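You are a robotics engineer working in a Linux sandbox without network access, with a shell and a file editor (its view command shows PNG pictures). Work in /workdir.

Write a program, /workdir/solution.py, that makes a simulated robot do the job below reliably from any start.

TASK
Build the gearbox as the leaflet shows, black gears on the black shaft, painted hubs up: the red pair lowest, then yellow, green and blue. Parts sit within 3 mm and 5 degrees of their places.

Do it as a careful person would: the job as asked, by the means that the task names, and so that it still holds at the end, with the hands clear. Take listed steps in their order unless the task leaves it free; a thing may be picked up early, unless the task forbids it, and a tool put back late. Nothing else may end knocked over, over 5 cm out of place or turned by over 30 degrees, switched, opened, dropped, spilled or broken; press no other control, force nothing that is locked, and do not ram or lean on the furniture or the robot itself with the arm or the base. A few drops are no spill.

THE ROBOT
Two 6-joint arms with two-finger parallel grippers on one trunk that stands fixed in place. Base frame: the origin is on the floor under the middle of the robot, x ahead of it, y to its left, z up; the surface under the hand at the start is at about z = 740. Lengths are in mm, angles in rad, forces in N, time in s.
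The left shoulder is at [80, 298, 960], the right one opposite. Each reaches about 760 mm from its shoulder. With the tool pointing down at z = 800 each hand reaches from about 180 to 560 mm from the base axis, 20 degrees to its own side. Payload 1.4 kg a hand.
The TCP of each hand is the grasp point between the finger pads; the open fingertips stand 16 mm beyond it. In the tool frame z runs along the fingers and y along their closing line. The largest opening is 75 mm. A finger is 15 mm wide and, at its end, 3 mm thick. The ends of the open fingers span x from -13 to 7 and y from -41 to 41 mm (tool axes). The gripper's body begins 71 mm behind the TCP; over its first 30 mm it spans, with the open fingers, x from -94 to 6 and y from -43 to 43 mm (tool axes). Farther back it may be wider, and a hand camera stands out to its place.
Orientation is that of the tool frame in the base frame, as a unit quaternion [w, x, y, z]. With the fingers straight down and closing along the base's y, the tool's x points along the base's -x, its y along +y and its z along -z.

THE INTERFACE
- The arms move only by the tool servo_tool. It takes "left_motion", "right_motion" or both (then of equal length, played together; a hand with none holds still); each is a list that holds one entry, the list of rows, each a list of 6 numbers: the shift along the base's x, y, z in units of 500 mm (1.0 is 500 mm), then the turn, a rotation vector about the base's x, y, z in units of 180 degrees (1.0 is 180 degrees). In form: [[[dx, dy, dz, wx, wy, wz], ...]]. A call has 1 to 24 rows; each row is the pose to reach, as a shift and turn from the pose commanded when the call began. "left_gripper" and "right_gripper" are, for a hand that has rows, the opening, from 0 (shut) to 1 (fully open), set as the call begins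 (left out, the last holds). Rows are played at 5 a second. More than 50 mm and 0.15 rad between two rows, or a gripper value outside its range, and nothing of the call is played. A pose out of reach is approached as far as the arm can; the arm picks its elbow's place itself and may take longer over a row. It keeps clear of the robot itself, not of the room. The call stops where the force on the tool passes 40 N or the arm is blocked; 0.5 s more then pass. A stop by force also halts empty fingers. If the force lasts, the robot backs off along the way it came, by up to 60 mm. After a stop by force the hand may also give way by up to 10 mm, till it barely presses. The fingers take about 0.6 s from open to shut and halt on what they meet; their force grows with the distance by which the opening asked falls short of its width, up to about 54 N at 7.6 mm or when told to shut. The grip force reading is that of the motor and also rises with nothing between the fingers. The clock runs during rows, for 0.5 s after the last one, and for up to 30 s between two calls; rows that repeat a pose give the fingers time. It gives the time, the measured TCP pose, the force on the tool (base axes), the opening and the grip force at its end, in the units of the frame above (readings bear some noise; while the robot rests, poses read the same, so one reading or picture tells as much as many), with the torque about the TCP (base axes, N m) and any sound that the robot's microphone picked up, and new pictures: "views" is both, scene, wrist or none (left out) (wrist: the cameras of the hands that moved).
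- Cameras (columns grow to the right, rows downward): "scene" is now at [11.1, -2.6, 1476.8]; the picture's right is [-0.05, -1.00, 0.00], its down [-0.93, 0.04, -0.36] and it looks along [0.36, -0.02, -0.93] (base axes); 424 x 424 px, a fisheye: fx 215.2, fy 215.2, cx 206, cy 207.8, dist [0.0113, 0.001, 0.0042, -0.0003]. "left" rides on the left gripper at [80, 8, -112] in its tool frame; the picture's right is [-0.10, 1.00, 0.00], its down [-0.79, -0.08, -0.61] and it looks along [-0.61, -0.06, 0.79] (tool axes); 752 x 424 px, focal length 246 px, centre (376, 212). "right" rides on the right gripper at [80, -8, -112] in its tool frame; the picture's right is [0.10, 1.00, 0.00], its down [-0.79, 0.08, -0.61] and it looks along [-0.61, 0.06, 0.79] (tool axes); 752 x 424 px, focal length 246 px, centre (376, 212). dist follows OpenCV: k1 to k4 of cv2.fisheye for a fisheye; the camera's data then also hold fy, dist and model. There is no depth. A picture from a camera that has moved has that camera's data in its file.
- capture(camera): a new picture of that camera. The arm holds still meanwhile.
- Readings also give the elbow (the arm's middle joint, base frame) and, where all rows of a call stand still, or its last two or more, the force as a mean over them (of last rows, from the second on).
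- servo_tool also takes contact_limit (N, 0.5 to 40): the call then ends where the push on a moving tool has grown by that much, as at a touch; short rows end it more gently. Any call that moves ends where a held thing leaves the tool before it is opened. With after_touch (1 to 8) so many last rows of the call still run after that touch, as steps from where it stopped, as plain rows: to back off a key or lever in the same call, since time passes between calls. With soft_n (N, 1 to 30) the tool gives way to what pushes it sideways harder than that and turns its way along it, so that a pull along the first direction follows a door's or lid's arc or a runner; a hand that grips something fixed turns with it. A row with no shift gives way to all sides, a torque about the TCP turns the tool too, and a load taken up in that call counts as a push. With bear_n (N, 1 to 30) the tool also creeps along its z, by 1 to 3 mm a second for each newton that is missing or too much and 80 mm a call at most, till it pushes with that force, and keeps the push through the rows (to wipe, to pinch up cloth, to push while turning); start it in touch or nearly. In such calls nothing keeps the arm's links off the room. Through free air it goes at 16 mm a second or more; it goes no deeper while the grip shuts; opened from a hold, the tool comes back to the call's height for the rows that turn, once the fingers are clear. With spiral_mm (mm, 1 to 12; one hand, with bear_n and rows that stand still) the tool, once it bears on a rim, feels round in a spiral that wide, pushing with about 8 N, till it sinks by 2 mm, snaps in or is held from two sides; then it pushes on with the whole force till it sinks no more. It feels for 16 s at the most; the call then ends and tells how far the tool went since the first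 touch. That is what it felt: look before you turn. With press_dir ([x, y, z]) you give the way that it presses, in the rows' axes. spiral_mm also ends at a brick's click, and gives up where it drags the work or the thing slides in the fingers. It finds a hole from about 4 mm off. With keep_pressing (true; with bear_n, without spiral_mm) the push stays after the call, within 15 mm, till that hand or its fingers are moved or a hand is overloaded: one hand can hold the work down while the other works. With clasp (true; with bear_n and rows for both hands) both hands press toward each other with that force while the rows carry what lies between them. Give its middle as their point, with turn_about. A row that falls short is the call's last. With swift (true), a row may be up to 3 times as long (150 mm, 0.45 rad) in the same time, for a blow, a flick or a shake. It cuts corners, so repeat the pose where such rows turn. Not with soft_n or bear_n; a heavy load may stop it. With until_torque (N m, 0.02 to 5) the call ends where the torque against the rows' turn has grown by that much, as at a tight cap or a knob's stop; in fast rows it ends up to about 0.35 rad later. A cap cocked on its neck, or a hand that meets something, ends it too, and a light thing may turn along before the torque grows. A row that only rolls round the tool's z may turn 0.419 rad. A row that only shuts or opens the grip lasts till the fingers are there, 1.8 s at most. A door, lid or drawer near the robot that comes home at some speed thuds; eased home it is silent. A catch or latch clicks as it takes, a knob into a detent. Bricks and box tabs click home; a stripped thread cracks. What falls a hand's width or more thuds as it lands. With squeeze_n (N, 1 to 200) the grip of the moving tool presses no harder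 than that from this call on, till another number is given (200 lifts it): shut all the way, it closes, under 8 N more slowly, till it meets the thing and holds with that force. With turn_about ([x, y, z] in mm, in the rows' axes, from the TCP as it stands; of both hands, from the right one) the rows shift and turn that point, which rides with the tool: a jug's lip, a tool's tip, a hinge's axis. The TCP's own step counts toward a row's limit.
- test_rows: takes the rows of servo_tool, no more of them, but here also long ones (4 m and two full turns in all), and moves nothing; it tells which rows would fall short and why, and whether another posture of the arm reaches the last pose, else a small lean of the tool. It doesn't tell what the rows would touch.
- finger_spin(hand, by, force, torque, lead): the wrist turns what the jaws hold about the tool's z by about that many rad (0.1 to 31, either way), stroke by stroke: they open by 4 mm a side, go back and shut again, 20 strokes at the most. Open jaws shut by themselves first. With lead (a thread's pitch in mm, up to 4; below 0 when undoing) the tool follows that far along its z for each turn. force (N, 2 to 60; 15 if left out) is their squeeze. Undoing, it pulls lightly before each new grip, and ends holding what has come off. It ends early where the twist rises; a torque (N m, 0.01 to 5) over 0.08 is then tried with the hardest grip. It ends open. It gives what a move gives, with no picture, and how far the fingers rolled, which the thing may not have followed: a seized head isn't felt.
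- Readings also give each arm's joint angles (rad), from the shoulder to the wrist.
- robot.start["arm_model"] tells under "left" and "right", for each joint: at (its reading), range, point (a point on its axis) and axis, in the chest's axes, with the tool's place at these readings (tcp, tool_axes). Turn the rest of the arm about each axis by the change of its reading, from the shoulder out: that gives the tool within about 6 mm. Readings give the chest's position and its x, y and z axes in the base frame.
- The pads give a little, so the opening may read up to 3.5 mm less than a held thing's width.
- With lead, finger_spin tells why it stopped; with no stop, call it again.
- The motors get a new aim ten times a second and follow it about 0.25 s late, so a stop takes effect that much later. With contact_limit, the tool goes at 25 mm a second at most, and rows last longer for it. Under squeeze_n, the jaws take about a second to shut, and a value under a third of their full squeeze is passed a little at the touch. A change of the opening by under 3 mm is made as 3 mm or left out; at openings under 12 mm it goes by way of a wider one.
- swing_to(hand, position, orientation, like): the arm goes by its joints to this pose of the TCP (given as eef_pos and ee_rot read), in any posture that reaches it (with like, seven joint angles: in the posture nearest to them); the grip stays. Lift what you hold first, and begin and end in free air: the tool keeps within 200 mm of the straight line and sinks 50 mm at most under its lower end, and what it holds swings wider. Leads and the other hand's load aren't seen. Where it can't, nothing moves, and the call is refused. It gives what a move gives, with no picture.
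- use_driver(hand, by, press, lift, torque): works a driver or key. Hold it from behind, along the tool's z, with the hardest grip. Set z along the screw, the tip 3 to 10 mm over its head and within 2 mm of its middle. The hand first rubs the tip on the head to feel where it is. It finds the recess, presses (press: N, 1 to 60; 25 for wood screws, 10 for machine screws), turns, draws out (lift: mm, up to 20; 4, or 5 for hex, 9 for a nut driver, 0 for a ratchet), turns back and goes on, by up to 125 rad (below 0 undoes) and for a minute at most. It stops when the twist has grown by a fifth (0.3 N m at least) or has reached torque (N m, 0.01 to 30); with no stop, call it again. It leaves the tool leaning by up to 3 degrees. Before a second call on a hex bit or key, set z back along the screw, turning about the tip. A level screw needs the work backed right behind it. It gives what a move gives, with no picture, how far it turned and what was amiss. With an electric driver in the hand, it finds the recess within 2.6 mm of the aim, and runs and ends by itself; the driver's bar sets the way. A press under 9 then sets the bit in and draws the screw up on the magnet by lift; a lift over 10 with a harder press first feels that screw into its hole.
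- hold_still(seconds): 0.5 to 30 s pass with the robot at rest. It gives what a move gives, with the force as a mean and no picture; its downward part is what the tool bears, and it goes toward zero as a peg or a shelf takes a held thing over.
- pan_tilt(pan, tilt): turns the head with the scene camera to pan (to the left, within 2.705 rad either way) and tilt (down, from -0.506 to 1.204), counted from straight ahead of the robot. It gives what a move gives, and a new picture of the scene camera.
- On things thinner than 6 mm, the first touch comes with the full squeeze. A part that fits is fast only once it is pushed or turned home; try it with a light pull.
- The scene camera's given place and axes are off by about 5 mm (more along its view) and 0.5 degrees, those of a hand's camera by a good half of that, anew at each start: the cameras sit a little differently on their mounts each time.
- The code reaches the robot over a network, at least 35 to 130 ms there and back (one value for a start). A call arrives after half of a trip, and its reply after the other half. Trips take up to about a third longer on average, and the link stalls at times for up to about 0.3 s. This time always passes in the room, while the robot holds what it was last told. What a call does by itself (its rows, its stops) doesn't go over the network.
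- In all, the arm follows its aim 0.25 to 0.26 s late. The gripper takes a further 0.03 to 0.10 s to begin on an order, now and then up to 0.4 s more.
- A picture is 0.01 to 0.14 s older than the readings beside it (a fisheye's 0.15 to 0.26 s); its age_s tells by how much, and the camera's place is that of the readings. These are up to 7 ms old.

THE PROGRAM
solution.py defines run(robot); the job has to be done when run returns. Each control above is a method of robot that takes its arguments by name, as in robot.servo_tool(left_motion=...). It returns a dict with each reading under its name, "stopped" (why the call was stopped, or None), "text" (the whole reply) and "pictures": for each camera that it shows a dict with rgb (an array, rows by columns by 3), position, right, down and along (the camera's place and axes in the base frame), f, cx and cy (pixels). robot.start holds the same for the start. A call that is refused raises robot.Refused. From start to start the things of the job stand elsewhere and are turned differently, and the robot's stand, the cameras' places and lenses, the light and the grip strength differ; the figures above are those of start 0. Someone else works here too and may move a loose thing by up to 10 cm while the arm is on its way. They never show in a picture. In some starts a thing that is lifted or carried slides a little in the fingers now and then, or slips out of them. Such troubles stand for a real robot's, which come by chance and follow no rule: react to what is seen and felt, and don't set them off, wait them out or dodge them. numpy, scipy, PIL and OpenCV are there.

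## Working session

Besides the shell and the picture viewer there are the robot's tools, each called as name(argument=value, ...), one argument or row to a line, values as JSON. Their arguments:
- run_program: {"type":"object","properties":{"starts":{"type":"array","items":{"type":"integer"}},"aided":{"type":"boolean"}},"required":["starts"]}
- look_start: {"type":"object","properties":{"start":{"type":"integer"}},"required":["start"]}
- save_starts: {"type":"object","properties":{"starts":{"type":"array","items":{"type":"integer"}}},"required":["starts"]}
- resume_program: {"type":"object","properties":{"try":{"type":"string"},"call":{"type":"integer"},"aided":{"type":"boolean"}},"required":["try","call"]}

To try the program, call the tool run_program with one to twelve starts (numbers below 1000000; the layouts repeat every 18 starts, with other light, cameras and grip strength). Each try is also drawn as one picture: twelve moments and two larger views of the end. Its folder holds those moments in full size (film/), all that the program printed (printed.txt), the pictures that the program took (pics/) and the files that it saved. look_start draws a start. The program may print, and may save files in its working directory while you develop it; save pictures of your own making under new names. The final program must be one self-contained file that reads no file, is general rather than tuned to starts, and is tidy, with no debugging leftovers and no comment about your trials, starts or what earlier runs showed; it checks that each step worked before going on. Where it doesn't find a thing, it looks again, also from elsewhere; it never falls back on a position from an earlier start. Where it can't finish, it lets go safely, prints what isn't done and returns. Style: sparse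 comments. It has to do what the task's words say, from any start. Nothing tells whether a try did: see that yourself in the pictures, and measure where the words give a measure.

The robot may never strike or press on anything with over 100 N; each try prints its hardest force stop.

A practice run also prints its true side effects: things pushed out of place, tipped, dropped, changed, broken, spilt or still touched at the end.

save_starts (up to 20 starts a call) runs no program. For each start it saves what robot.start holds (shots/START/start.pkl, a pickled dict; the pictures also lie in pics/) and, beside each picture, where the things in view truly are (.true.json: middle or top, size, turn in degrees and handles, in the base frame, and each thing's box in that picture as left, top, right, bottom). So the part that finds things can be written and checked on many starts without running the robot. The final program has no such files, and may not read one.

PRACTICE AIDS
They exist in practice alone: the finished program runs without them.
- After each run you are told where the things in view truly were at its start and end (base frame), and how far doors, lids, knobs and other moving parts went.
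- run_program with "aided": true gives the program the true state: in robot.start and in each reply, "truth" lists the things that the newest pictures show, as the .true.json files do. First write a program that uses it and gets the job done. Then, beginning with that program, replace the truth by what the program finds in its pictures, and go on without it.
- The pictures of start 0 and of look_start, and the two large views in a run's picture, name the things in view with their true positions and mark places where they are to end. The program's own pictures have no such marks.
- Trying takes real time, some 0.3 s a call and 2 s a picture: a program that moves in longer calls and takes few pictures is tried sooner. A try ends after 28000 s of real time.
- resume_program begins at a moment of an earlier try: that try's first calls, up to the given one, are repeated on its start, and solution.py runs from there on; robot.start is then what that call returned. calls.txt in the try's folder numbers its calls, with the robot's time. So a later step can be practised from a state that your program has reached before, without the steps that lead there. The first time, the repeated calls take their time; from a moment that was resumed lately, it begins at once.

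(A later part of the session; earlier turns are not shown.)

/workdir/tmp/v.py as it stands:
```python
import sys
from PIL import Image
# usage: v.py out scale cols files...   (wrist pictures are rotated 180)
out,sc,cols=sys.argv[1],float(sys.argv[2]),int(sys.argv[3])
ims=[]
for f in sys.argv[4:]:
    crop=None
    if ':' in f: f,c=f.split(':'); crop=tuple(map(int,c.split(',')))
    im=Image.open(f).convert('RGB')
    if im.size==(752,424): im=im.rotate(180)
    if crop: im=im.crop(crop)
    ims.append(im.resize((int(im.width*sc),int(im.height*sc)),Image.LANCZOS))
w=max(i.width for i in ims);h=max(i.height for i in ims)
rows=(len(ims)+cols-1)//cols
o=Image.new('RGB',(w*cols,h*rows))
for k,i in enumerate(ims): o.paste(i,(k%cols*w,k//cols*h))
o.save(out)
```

View /workdir/tmp/a.png

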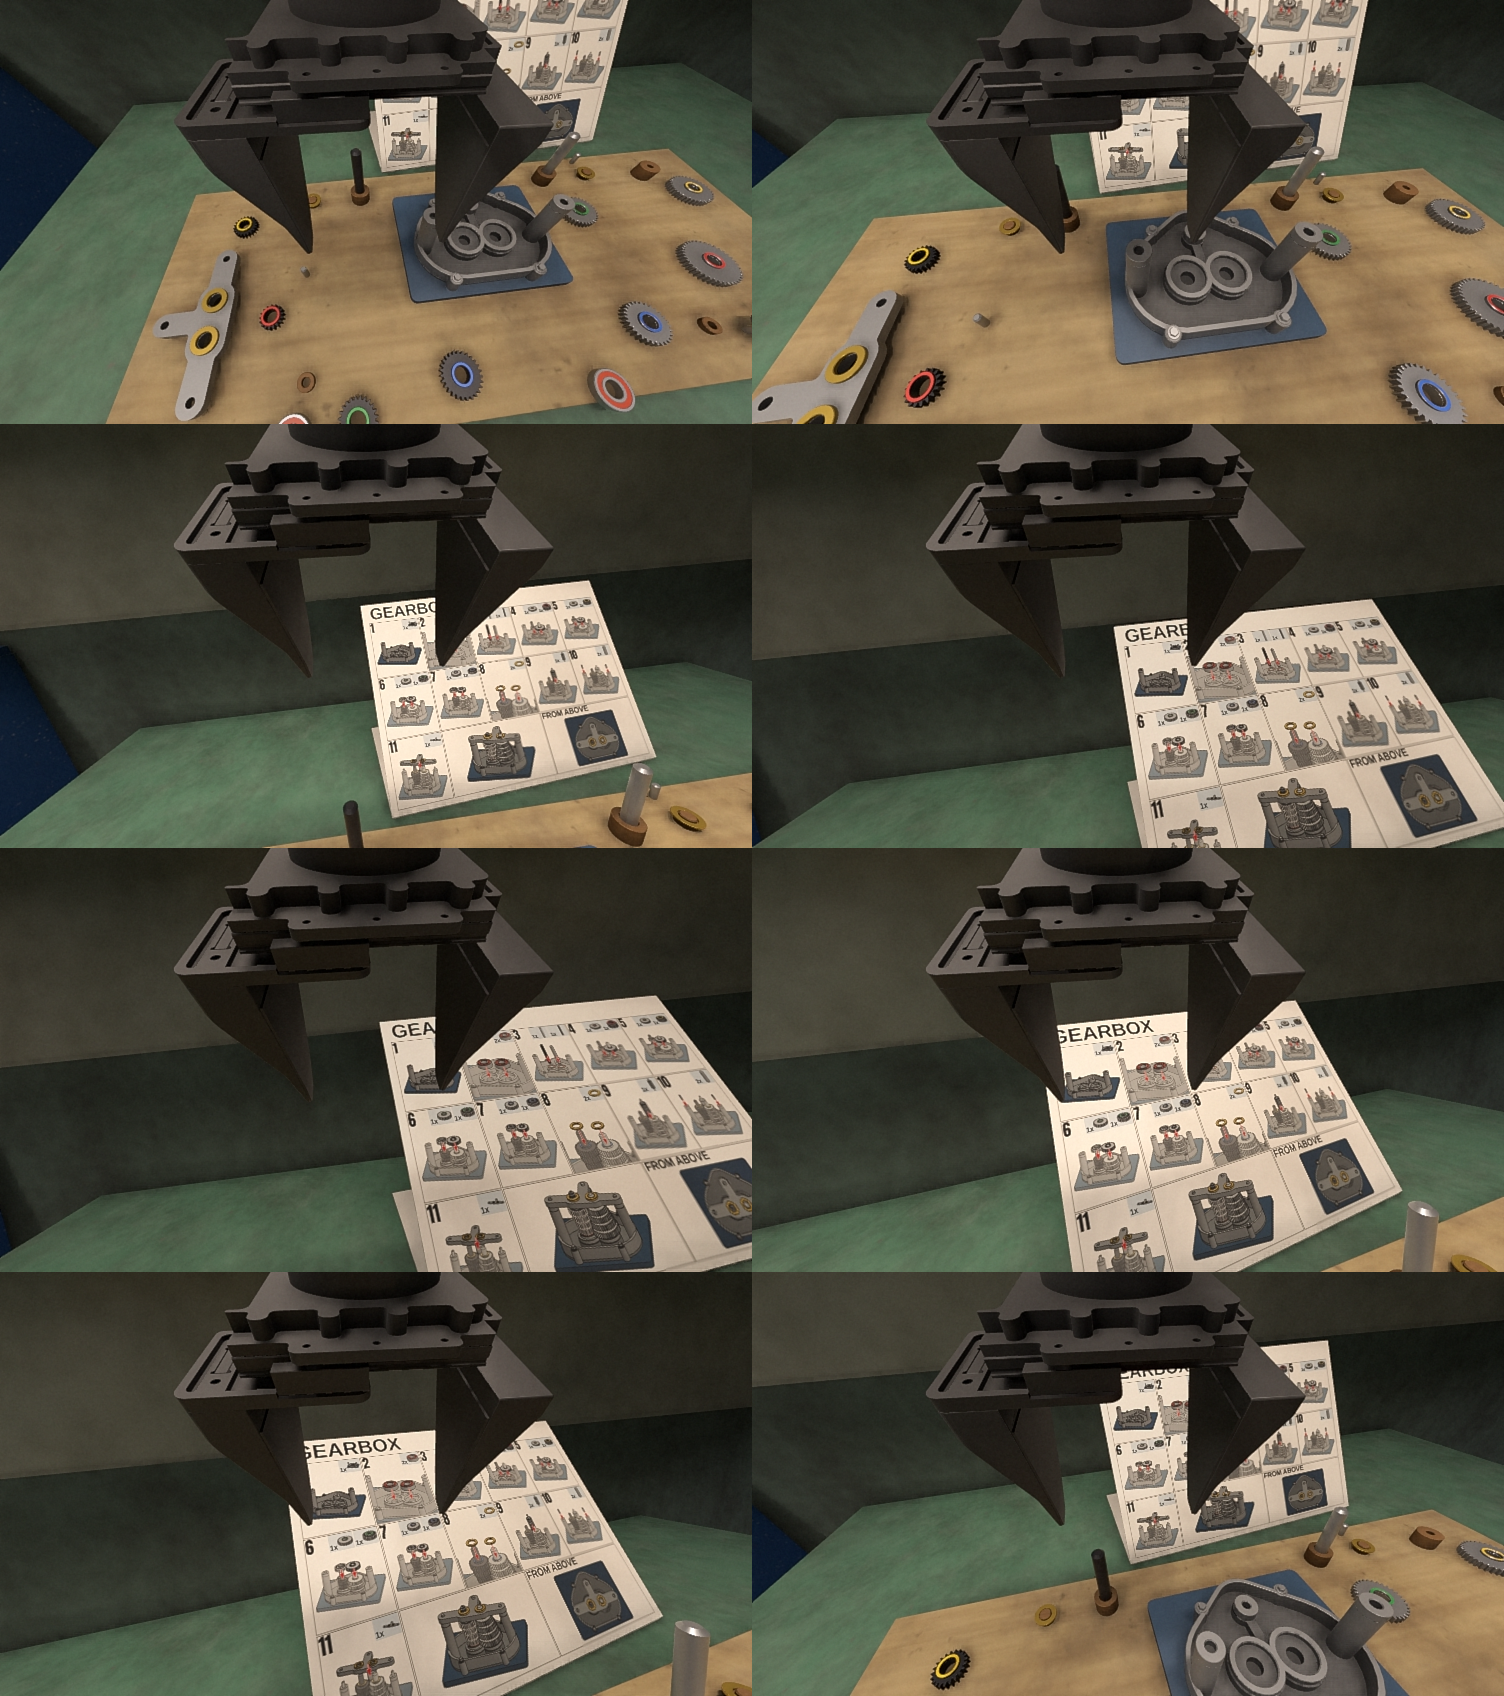

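```bash
cd /workdir; P=runs/003_start0/pics; python3 tmp/v.py tmp/a.png 4 1 $P/007_left.png:280,140,680,424;  python3 tmp/v.py tmp/b.png 4 1 $P/002_left.png:320,130,640,380; python3 tmp/v.py tmp/c.png 1 2 $P/01[13]_left.png $P/*_right.png
```

```text
(no output)
```

View /workdir/tmp/a.png

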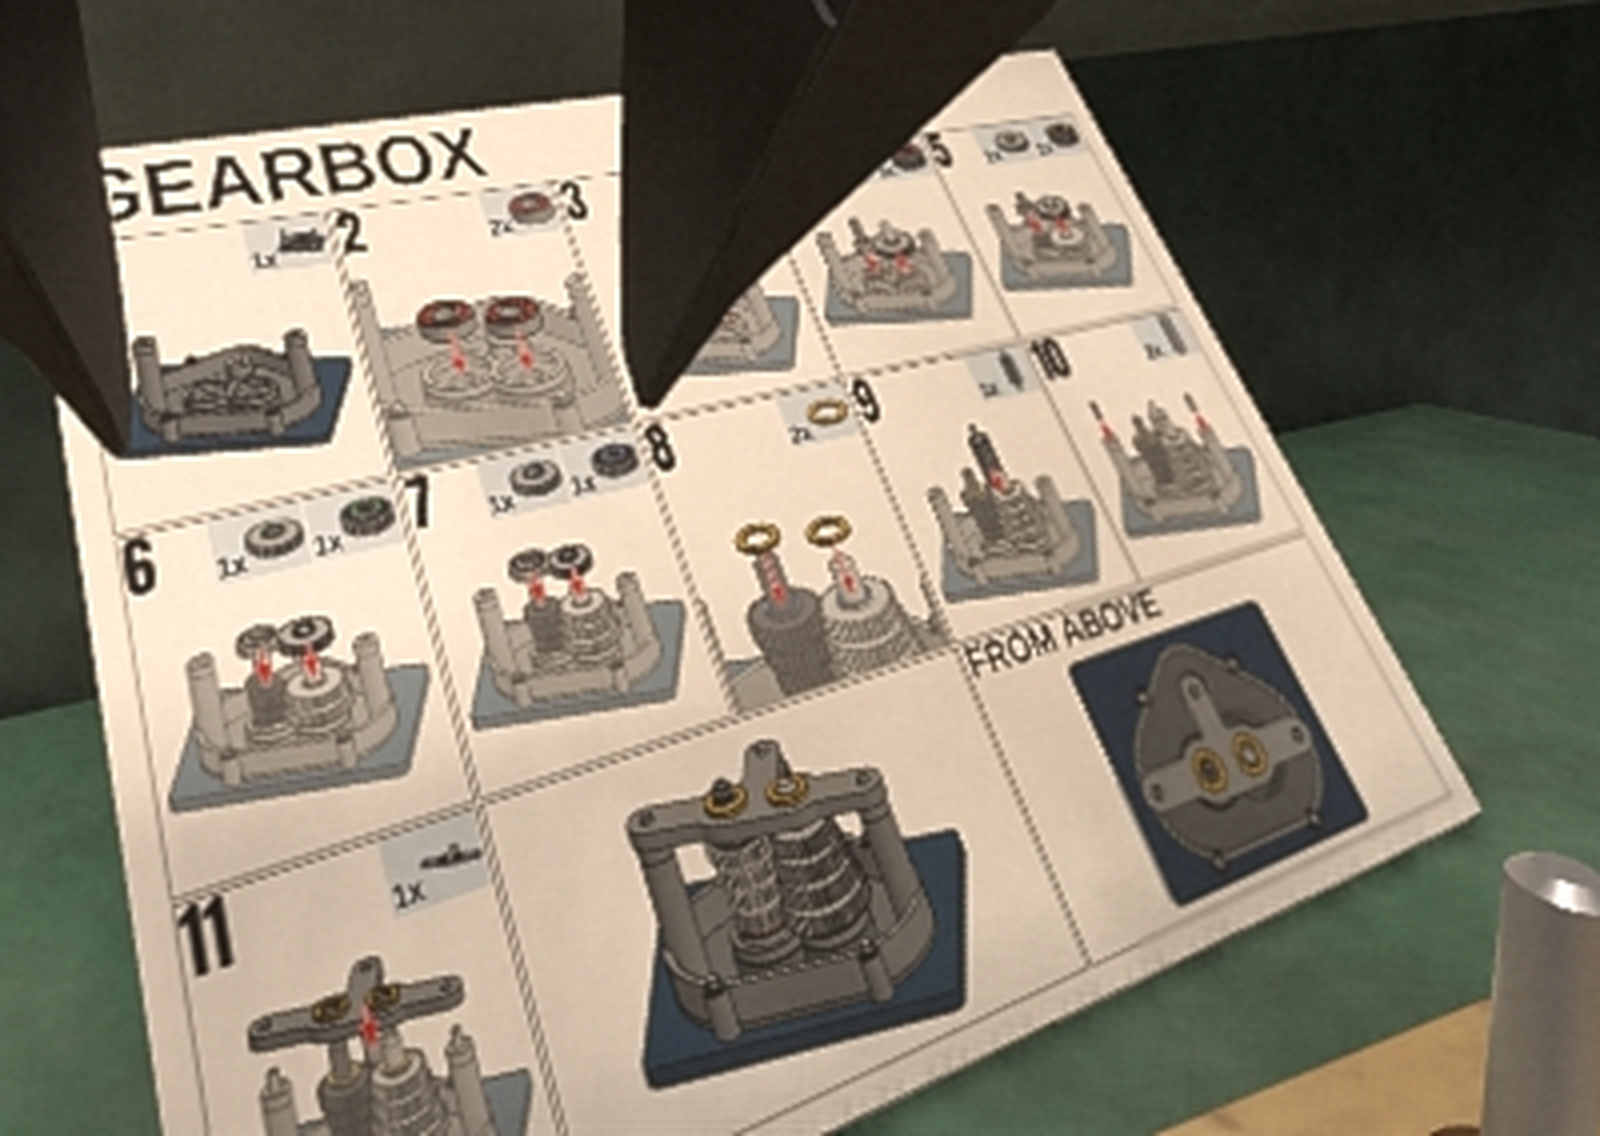

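View /workdir/tmp/b.png

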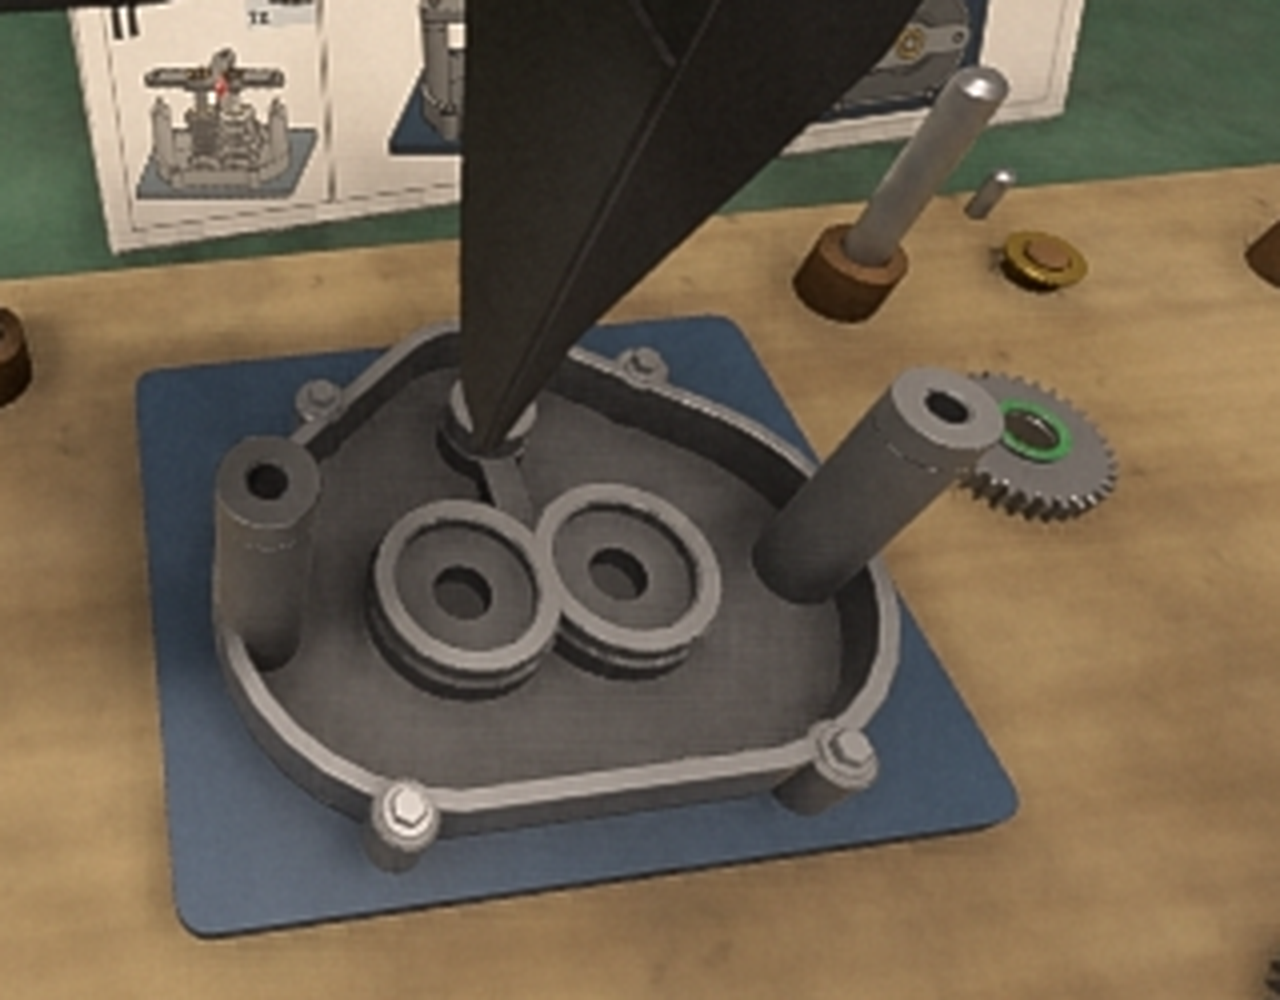

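```bash
cd /workdir; mkdir -p dev; cat > tmp/k.py <<'E'
import pickle,numpy as np,re
from scipy.spatial.transform import Rotation as Rot
np.set_printoptions(precision=3,suppress=True,linewidth=150)
for s in (0,1,5,7):
  d=pickle.load(open(f'shots/{s}/start.pkl','rb'))
  for h in('left','right'):
    m=d['arm_model'][h]
    P=np.array(m['point']);A=np.array(m['axis']);q=np.array(m['at'])
    t=np.array(m['tcp']);T=np.array(m['tool_axes'])
    q0=np.array([0,0,0,np.pi/2,np.pi/2,np.pi/2,0])
    for j in range(7):
        if j==2: continue
        R=Rot.from_rotvec(A[j]/np.linalg.norm(A[j])*(q0[j]-q[j])).as_matrix()
        P[j+1:]=(P[j+1:]-P[j])@R.T+P[j];A[j+1:]=A[j+1:]@R.T
        t=R@(t-P[j])+P[j];T=T@R.T
    print(s,h,P[[0,1,3,4,5,6]].round(1).tolist(),t.round(1))
    if s==0: print(A,T)
    p=d['pictures'][h]; qq=d[h+'_ee_rot'];R=Rot.from_quat(qq[1:]+qq[:1]).as_matrix()
    print('   cam',R.T@(p['position']-d[h+'_eef_pos']),R.T@p['right'],R.T@p['along'],p['f'],p['cx'],p['cy'])
E
python3 tmp/k.py
```

```text
0 left [[60.0, 300.0, -40.9], [80.0, 299.9, 0.0], [80.0, 300.0, 264.0], [325.1, 300.0, 324.0], [364.5, 300.0, 250.0], [325.0, 300.0, 214.7]] [281.  300.   83.7]
[[ 0.  0. -1.]
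 [-0.  1.  0.]
 [ 0.  0.  0.]
 [-0.  1. -0.]
 [-0.  1.  0.]
 [ 1.  0. -0.]
 [ 0.  0.  1.]] [[-1. -0.  0.]
 [-0.  1. -0.]
 [-0. -0. -1.]]
   cam [  79.481    7.629 -111.745] [-0.099  0.995  0.002] [-0.61  -0.062  0.79 ] 246.3 376.0 212.0
0 right [[60.0, -300.0, -40.9], [80.0, -300.0, 0.0], [80.0, -300.0, 264.0], [325.0, -300.0, 324.0], [364.5, -300.0, 250.0], [325.0, -300.0, 214.7]] [ 281.  -300.    83.7]
[[ 0.  0.  1.]
 [ 0.  1.  0.]
 [ 0.  0.  0.]
 [ 0.  1. -0.]
 [ 0.  1. -0.]
 [-1.  0. -0.]
 [ 0. -0. -1.]] [[-1.  0. -0.]
 [ 0.  1. -0.]
 [ 0. -0. -1.]]
   cam [  80.165   -7.285 -111.477] [0.097 0.995 0.001] [-0.61   0.059  0.791] 246.3 376.0 212.0
1 left [[60.0, 300.0, -40.9], [79.9, 300.0, 0.0], [80.0, 300.0, 264.0], [325.0, 300.0, 324.0], [364.5, 300.0, 250.1], [325.0, 299.9, 214.7]] [281.1 300.   83.7]
   cam [  80.541    7.358 -112.226] [-0.098  0.995  0.   ] [-0.608 -0.06   0.791] 246.3 376.0 212.0
1 right [[60.0, -300.0, -40.9], [80.0, -300.0, 0.0], [80.0, -300.0, 264.0], [325.0, -299.9, 324.0], [364.5, -300.0, 250.0], [325.0, -300.0, 214.7]] [ 281.1 -299.9   83.7]
   cam [  79.786   -7.457 -111.336] [ 0.098  0.995 -0.001] [-0.609  0.061  0.791] 246.3 376.0 212.0
5 left [[60.0, 300.0, -40.9], [80.0, 300.0, 0.0], [80.1, 300.0, 264.0], [325.0, 299.9, 323.9], [364.5, 300.0, 250.0], [325.0, 300.0, 214.6]] [281.  300.   83.7]
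   cam [  79.545    8.716 -112.293] [-0.098  0.995  0.001] [-0.61  -0.061  0.79 ] 246.3 376.0 212.0
5 right [[60.0, -300.0, -40.9], [80.0, -300.0, 0.0], [80.0, -300.0, 264.0], [325.0, -300.0, 324.0], [364.5, -300.0, 250.0], [325.0, -299.9, 214.7]] [ 281.1 -300.    83.7]
   cam [  80.308   -8.226 -111.593] [0.098 0.995 0.   ] [-0.611  0.06   0.79 ] 246.3 376.0 212.0
7 left [[60.0, 300.0, -40.9], [80.0, 300.0, -0.0], [80.0, 299.9, 264.0], [324.9, 299.9, 324.1], [364.5, 299.9, 250.0], [324.9, 300.0, 214.8]] [281.  300.   83.7]
   cam [  79.157    8.369 -112.003] [-0.099  0.995  0.001] [-0.609 -0.061  0.791] 246.3 376.0 212.0
7 right [[60.0, -300.0, -40.9], [80.0, -300.0, 0.0], [80.0, -299.9, 264.0], [325.0, -300.0, 324.1], [364.5, -300.0, 250.0], [324.9, -300.0, 214.8]] [ 281.  -300.1   83.7]
   cam [  81.015   -7.717 -111.573] [ 0.096  0.995 -0.   ] [-0.61   0.059  0.791] 246.3 376.0 212.0
```

```bash
cd /workdir; cat > dev/kin.py <<'E'
import numpy as np
from scipy.spatial.transform import Rotation as Rot

SIDE = {'left': 1.0, 'right': -1.0}
Q_HOME = np.array([0, 0, np.pi / 2, np.pi / 2, np.pi / 2, 0])
Q_LOW = np.array([-2.583, -1.536, 0.035, -1.536, 0.035, -2.059])
Q_HIGH = np.array([3.019, 2.059, 3.054, 1.536, 3.107, 2.059])
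DOWN = np.diag([-1.0, 1.0, -1.0])
UP = np.array([0.0, 0.0, 1.0])


def rotvec(w):
    a = np.linalg.norm(w)
    if a < 1e-12:
        return np.eye(3)
    x, y, z = np.asarray(w) / a
    k = np.array([[0, -z, y], [z, 0, -x], [-y, x, 0]])
    return np.eye(3) + np.sin(a) * k + (1 - np.cos(a)) * k @ k


def logrot(m):
    return Rot.from_matrix(m).as_rotvec()


def unit(v):
    return np.asarray(v, float) / np.linalg.norm(v)


def tool_rot(yaw, pitch):
    return rotvec([0, 0, yaw]) @ rotvec([0, -pitch, 0]) @ DOWN


def chain(side, q):
    """Joint points, joint axes, TCP and tool axes of an arm at the joint angles q."""
    y = 300 * side
    pts = np.array([[60, y, 920], [80, y, 960], [80, y, 1224], [325, y, 1284], [364.5, y, 1210], [325, y, 1174.7]])
    axes = np.array([[0, 0, -side], [0, 1, 0], [0, 1, 0], [0, 1, 0], [side, 0, 0], [0, 0, side]], float)
    tcp, tool = np.array([281, y, 1043.7]), DOWN
    for j in range(6):
        r = rotvec(axes[j] * (q[j] - Q_HOME[j]))
        pts[j + 1:] = (pts[j + 1:] - pts[j]) @ r.T + pts[j]
        axes[j + 1:] = axes[j + 1:] @ r.T
        tcp, tool = r @ (tcp - pts[j]) + pts[j], r @ tool
    return pts, axes, tcp, tool


def joints_for(side, p, r):
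    """Elbow-up joint angles for a tool pose, or None out of reach."""
    mirror = np.diag([1, side, 1])
    p, r = mirror @ p, mirror @ r @ mirror
    w = p - 44 * r[:, 0] - 166.3 * r[:, 2] - [60, 300, 960]
    turn = np.arctan2(w[1], w[0])
    r = rotvec([0, 0, -turn]) @ r
    z = r[:, 2]
    q5 = np.arcsin(np.clip(z[1], -1, 1))
    phi = np.arctan2(-z[0], -z[2])
    m = (rotvec([0, phi, 0]) @ rotvec([q5, 0, 0])).T @ r @ DOWN
    u, v = np.hypot(w[0], w[1]) - 20 + 74 * np.sin(phi), w[2] + 74 * np.cos(phi)
    d, fore = np.hypot(u, v), np.hypot(245, 60)
    if not 60 < d < 264 + fore:
        return None
    q2 = np.arctan2(u, v) - np.arccos((264 ** 2 + d * d - fore ** 2) / (2 * 264 * d))
    q3 = np.arccos((d * d - 264 ** 2 - fore ** 2) / (2 * 264 * fore)) + np.arctan2(60, 245)
    q4 = phi - q2 - (q3 - np.pi / 2) + np.pi / 2
    return np.array([-turn, q2, q3, q4, q5 + np.pi / 2, np.arctan2(m[1, 0], m[0, 0])])


def margin(side, p, r):
    """How far (rad) the pose lies inside the joint ranges; the elbow counts as stretched at 0.4."""
    q = joints_for(side, p, r)
    if q is None:
        return -1.0
    return min(np.min(q - Q_LOW), np.min(Q_HIGH - q), (q[2] - 0.4) / 2)
E
cat > tmp/k.py <<'E'
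import sys; sys.path.insert(0,'dev')
from kin import *
import pickle
np.set_printoptions(precision=3,suppress=True,linewidth=150)
for s in (0,1,5):
  d=pickle.load(open(f'shots/{s}/start.pkl','rb'))
  for h in SIDE:
    q=np.delete(d[h+'_joint angles'],2); _,_,t,R=chain(SIDE[h],q)
    print(t-d[h+'_eef_pos'],joints_for(SIDE[h],t,R)-q)
q=np.random.rand(6)*[1,1,1,1,1,1]+[0,0,.5,0,1,0]
for s in(1,-1): _,_,t,R=chain(s,q); print(joints_for(s,t,R)-q)
print('min pitch for radial r (cols), z (rows)')
rs=range(200,740,30); print('    ',*[f'{r:4d}' for r in rs])
for z in (750,780,810,840,870,900,930,960,1000):
    row=[]
    for r in rs:
        ok=[a for a in range(-60,80) if margin(1,np.array([60+r,300,z]),tool_rot(0,np.radians(a)))>0.06]
        row.append(f'{ok[0]:4d}' if ok else '   -')
    print(f'{z:4d}',*row)
E
python3 tmp/k.py
```

```text
[-0.45   0.06  -0.336] [-0. -0. -0.  0.  0.  0.]
[0.293 0.021 0.159] [ 0.  0. -0.  0.  0.  0.]
[ 0.05   0.079 -0.12 ] [-0. -0. -0.  0.  0. -0.]
[-0.432  0.11  -0.279] [ 0. -0.  0. -0.  0.  0.]
[-0.633  0.122  0.096] [ 0. -0. -0.  0.  0.  0.]
[0.477 0.413 0.374] [-0. -0.  0.  0.  0. -0.]
[-0.  0. -0.  0.  0. -0.]
[-0.  0. -0.  0.  0. -0.]
min pitch for radial r (cols), z (rows)
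      200  230  260  290  320  350  380  410  440  470  500  530  560  590  620  650  680  710
 750  -60  -53  -47  -41  -35  -30  -24  -18  -11   -3    4   11   18   25   32   40   48   59
 780  -57  -51  -45  -39  -33  -28  -22  -17  -10   -3    4   12   19   26   33   40   48   58
 810  -54  -48  -42  -36  -31  -25  -20  -15   -9   -2    6   13   20   27   34   41   49   58
 840  -49  -43  -38  -32  -27  -22  -17  -12   -7    0    7   14   21   28   35   42   50   59
 870  -43  -38  -33  -28  -23  -19  -14   -9   -4    2    9   16   23   30   37   44   51   60
 900  -36  -31  -27  -23  -19  -14  -10   -5   -1    5   12   18   25   32   39   45   53   61
 930  -28  -24  -21  -17  -13  -10   -6   -2    3    8   15   21   28   34   41   48   55   63
 960  -18  -16  -14  -11   -8   -5   -1    3    7   11   18   24   31   37   44   50   57   65
1000   -5   -5   -4   -2    0    3    5    9   13   17   23   29   35   41   48   54   61   69
```

```bash
cd /workdir; cat > dev/simple.py <<'E'
import sys,pickle
sys.path.insert(0,'/workdir/dev')
from kin import *
def Rq(q): return Rot.from_quat([q[1],q[2],q[3],q[0]]).as_matrix()
class S:
    def __init__(s,robot):
        s.robot=robot; s.r=robot.start; s.log=[]
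        s.cmd={h:s.meas(h) for h in SIDE}
    def meas(s,h): return [np.array(s.r[h+'_eef_pos']),Rq(s.r[h+'_ee_rot'])]
    def go(s,h,p,R,views='none',step=30,hold=2,**k):
        p=np.array(p,float)
        d=p-s.cmd[h][0]; w=logrot(R@s.cmd[h][1].T)
        n=int(max(np.linalg.norm(d)/step,np.linalg.norm(w)/(0.004*step),0))+1
        n=min(n,24-hold)
        rows=[list(d*(i+1)/n/500)+list(w*(i+1)/n/np.pi) for i in range(n)]
        rows+= [rows[-1]]*hold
        if 'grip' in k: k[h+'_gripper']=k.pop('grip')
        s.r=s.robot.servo_tool(**{h+'_motion':[rows]},views=views,**k)
        s.cmd[h]=[p,R]
        if s.r['stopped'] or 'out of reach' in s.r['text']:
            print('STOP',h,p,s.r['stopped'],[l for l in s.r['text'].split('\n') if 'reach' in l]); s.cmd[h]=s.meas(h)
        s.log.append(dict(h=h,cmd=(p,R),r=s.r))
        return s.r
    def save(s,f='log.pkl'): pickle.dump([dict(h=None,r=s.robot.start)]+s.log,open(f,'wb'))
E
cat > solution.py <<'E'
import sys; sys.path.insert(0,'/workdir/dev')
from simple import *
def run(robot):
    s=S(robot); rng=np.random.default_rng(0)
    ms=[t for t in robot.start['truth'] if t['name']=='main shaft'][0]['centre']
    H=np.array([ms[0]-85,ms[1]-150,790])
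    for h in SIDE:
        sd=SIDE[h]; home=s.meas(h); n=0
        while n<30:
            p=np.array([rng.uniform(330,640),H[1]+sd*rng.uniform(-60,300),rng.uniform(895,1000)])
            if n>=18: p[2]=rng.uniform(885,900)
            R=tool_rot(np.radians(-sd*rng.uniform(-30,70)),np.radians(rng.uniform(-10,35)))
            if margin(sd,p,R)<0.08: continue
            c=p+R@[80,8*sd,-112]; v=R.T@(H-c)
            z=v@[-.61,-.06*sd,.79]; u=v@[-.1*sd,1,0]/z*246; w=v@[-.79,-.08*sd,-.61]/z*246
            if z<0 or abs(u)>250 or not -130<w<-30: continue
            if min(margin(sd,s.cmd[h][0]*(1-t)+p*t,rotvec(t*logrot(R@s.cmd[h][1].T))@s.cmd[h][1]) for t in np.linspace(.1,1,10))<0.02: continue
            s.go(h,p,R,views='wrist'); n+=1
        s.go(h,s.cmd[h][0]+[-40,0,0],s.cmd[h][1])
        s.go(h,[300,sd*400,980],tool_rot(0,.2))
    s.save()
E
```

```text
(no output)
```

run_program(
  starts=[0,10],
  aided=true,
)

```text
start 0: the program ran to its end; ended at 155 s after 64 calls; force stops 0; side effects: none; picture: runs/004_start0/film.png
truly, at the start (base frame, mm): ball bearing middle [348.0, 295.0, 759.0], turned 147.0 degrees; main shaft middle [624.0, 210.0, 804.0], turned -90.0 degrees; thrust washer middle [624.0, 285.0, 763.0], turned -90.0 degrees; dowel pin middle [506.0, 290.0, 765.0], turned 117.0 degrees; ball bearing middle [348.0, -16.0, 759.0], turned -30.0 degrees; output shaft middle [624.0, -90.0, 801.0], turned -90.0 degrees; thrust washer middle [624.0, -165.0, 763.0], turned -90.0 degrees; dowel pin middle [656.0, -164.0, 765.0], turned -122.0 degrees; smallest black gear middle [457.0, 327.0, 760.0], turned -16.0 degrees; largest silver gear middle [457.0, -227.0, 760.0], turned 23.0 degrees; small black gear middle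 [589.0, 381.0, 760.0], turned 66.0 degrees; large silver gear middle [570.0, -304.0, 760.0], turned 147.0 degrees; large black gear middle [353.0, 234.0, 760.0], turned -56.0 degrees; small silver gear middle [554.0, -109.0, 760.0], turned -110.0 degrees; largest black gear middle [377.0, 127.0, 760.0], turned -127.0 degrees; smallest silver gear middle [400.0, -94.0, 760.0], turned -107.0 degrees
truly, at the end (base frame, mm): ball bearing middle [348.0, 295.0, 759.0], turned 147.0 degrees; main shaft middle [624.0, 210.0, 804.0], turned -90.0 degrees; thrust washer middle [624.0, 285.0, 763.0], turned -90.0 degrees; ball bearing middle [348.0, -16.0, 759.0], turned -30.0 degrees; output shaft middle [624.0, -90.0, 801.0], turned -90.0 degrees; dowel pin middle [656.0, -164.0, 765.0], turned -122.0 degrees; largest silver gear middle [457.0, -227.0, 760.0], turned 23.0 degrees; small black gear middle [589.0, 381.0, 760.0], turned 66.0 degrees; large silver gear middle [570.0, -304.0, 760.0], turned 147.0 degrees; large black gear middle [353.0, 234.0, 760.0], turned -56.0 degrees; small silver gear middle [554.0, -109.0, 760.0], turned -110.0 degrees; largest black gear middle [377.0, 127.0, 760.0], turned -127.0 degrees; smallest silver gear middle [400.0, -94.0, 760.0], turned -107.0 degrees; shift drum middle [380.0, -203.0, 799.0], turned -87.0 degrees; end plate middle [459.0, 411.0, 770.0], turned 0.0 degrees

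start 10: the program ran to its end; ended at 154 s after 64 calls; force stops 0; side effects: none; picture: runs/004_start10/film.png
truly, at the start (base frame, mm): ball bearing middle [402.0, 126.0, 759.0], turned 80.0 degrees; main shaft middle [624.0, 10.0, 804.0], turned -90.0 degrees; ball bearing middle [343.0, -302.0, 759.0], turned 134.0 degrees; output shaft middle [624.0, -290.0, 801.0], turned -90.0 degrees; thrust washer middle [624.0, -365.0, 763.0], turned -90.0 degrees; dowel pin middle [552.0, -401.0, 765.0], turned -172.0 degrees; smallest black gear middle [343.0, 137.0, 760.0], turned -127.0 degrees; largest silver gear middle [549.0, -538.0, 760.0], turned 171.0 degrees; small black gear middle [331.0, 88.0, 755.0], turned -165.0 degrees; large silver gear middle [496.0, -314.0, 760.0], turned -141.0 degrees; large black gear middle [340.0, 36.0, 760.0], turned 178.0 degrees; small silver gear middle [527.0, -451.0, 760.0], turned -4.0 degrees; largest black gear middle [653.0, -55.0, 760.0], turned 91.0 degrees; smallest silver gear middle [386.0, -152.0, 760.0], turned 72.0 degrees; shift drum middle [467.0, -457.0, 799.0], turned 81.0 degrees; end plate middle [459.0, 211.0, 770.0], turned 0.0 degrees
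truly, at the end (base frame, mm): ball bearing middle [402.0, 126.0, 759.0], turned 80.0 degrees; main shaft middle [624.0, 10.0, 804.0], turned -90.0 degrees; thrust washer middle [624.0, 85.0, 763.0], turned -90.0 degrees; dowel pin middle [615.0, 42.0, 765.0], turned -44.0 degrees; ball bearing middle [343.0, -302.0, 759.0], turned 134.0 degrees; output shaft middle [624.0, -290.0, 801.0], turned -90.0 degrees; thrust washer middle [624.0, -365.0, 763.0], turned -90.0 degrees; dowel pin middle [552.0, -401.0, 765.0], turned -172.0 degrees; smallest black gear middle [343.0, 137.0, 760.0], turned -127.0 degrees; largest silver gear middle [549.0, -538.0, 760.0], turned 171.0 degrees; small black gear middle [331.0, 88.0, 755.0], turned -165.0 degrees; large silver gear middle [496.0, -314.0, 760.0], turned -141.0 degrees; large black gear middle [340.0, 36.0, 760.0], turned 178.0 degrees; small silver gear middle [527.0, -451.0, 760.0], turned -4.0 degrees; largest black gear middle [653.0, -55.0, 760.0], turned 91.0 degrees; smallest silver gear middle [386.0, -152.0, 760.0], turned 72.0 degrees
STOP left [ 343.01329424 -168.8227827   896.25914552] None ['left hand out of reach, approached as far as the arm can: row 9 (row 9: the arm would meet the other arm; short by 7.0 mm and 0.0 rad)']
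```

```bash
cd /workdir; ls runs
```

```text
002_start1
003_start0
004_start0
004_start10
```

```bash
cd /workdir; P=runs/004_start0/pics; ls $P/*.png | wc -l; L=($(ls $P/*_left.png)); R=($(ls $P/*_right.png)); python3 tmp/v.py tmp/a.png 0.66 3 ${L[@]:1:30:2} ${L[@]:31} 2>/dev/null ; python3 tmp/v.py tmp/a.png 0.66 3 ${L[2]} ${L[5]} ${L[9]} ${L[19]} ${L[22]} ${L[25]} ${R[2]} ${R[5]} ${R[9]} ${R[19]} ${R[22]} ${R[25]}; echo ${L[2]} ${L[5]} ${L[9]} ${L[19]} ${L[22]} ${L[25]} ${R[2]} ${R[5]} ${R[9]} ${R[19]} ${R[22]} ${R[25]} | sed "s#$P/##g"
```

```text
63bash: L[@]: 30:2: arithmetic syntax error in expression (error token is ":2")
```

View /workdir/tmp/a.png

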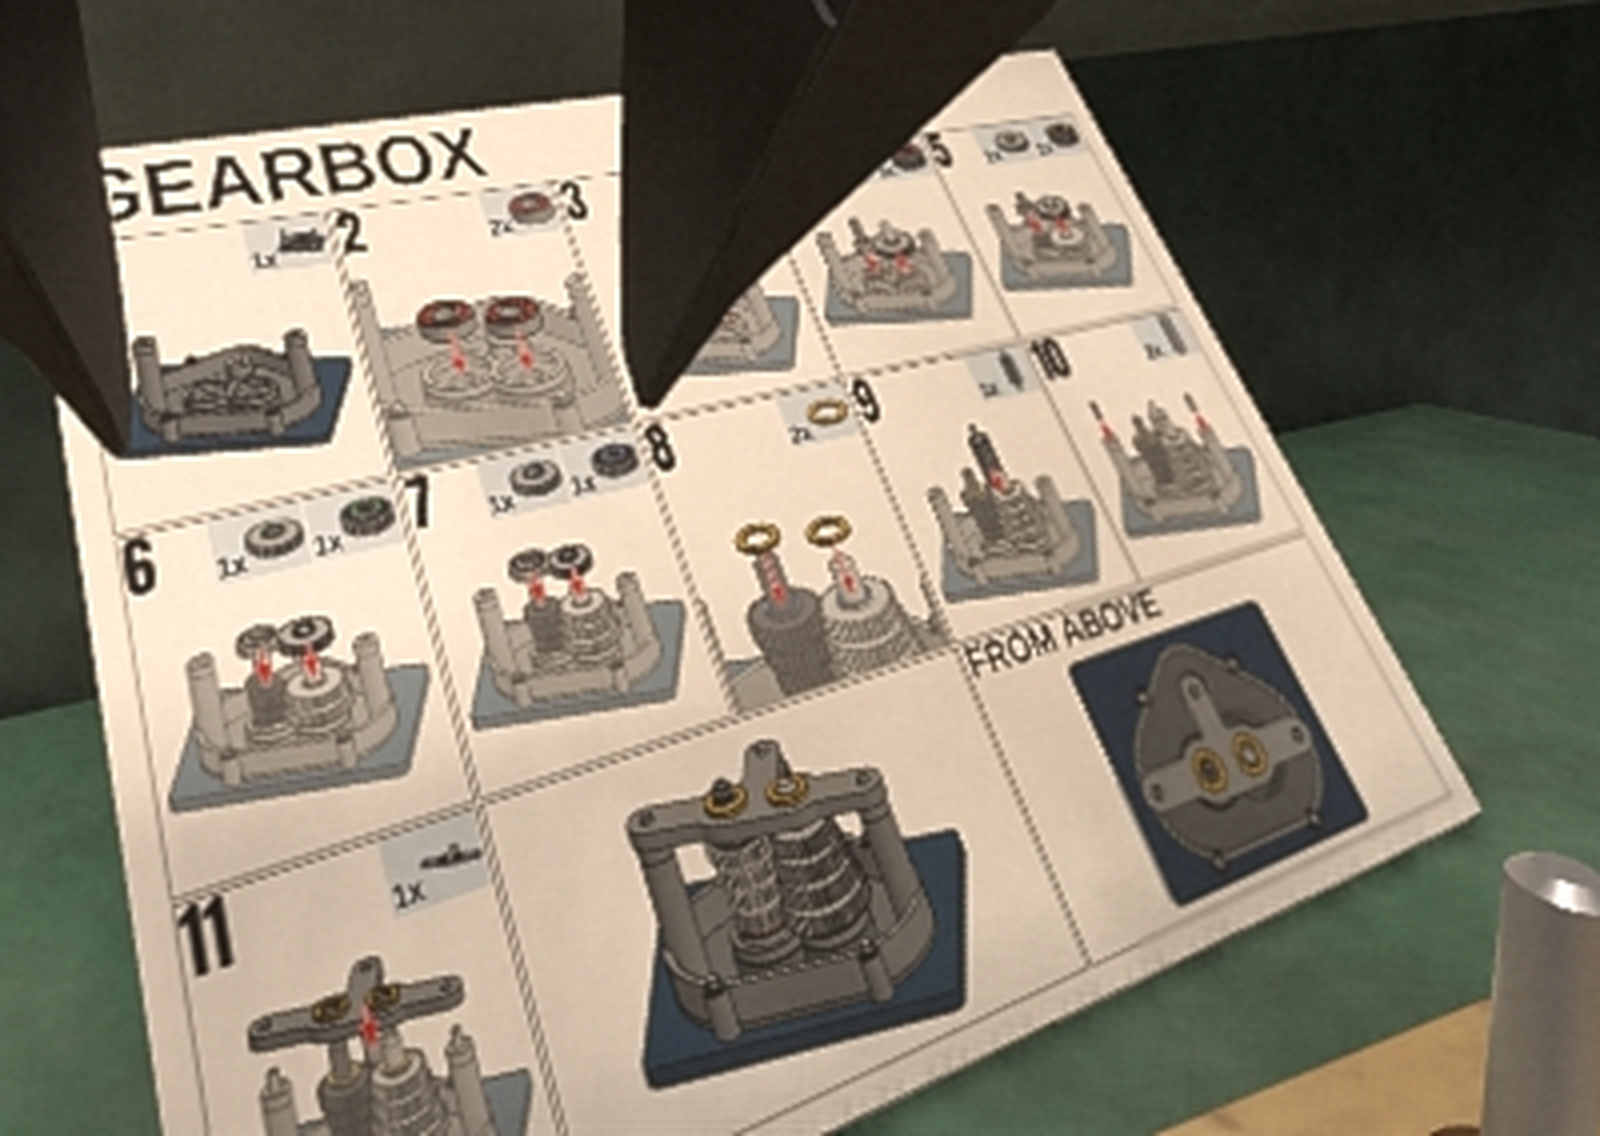

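```bash
cd /workdir; P=runs/004_start0/pics; L=($(ls $P/*_left.png)); R=($(ls $P/*_right.png)); F="${L[2]} ${L[5]} ${L[9]} ${L[19]} ${L[22]} ${L[25]} ${R[2]} ${R[5]} ${R[9]} ${R[19]} ${R[22]} ${R[25]}"; python3 tmp/v.py tmp/a.png 0.66 3 $F; echo $F | sed "s#$P/##g"
```

```text
002_left.png 006_left.png 012_left.png 025_left.png 029_left.png 033_left.png 045_right.png 049_right.png 055_right.png 068_right.png 072_right.png 076_right.png
```

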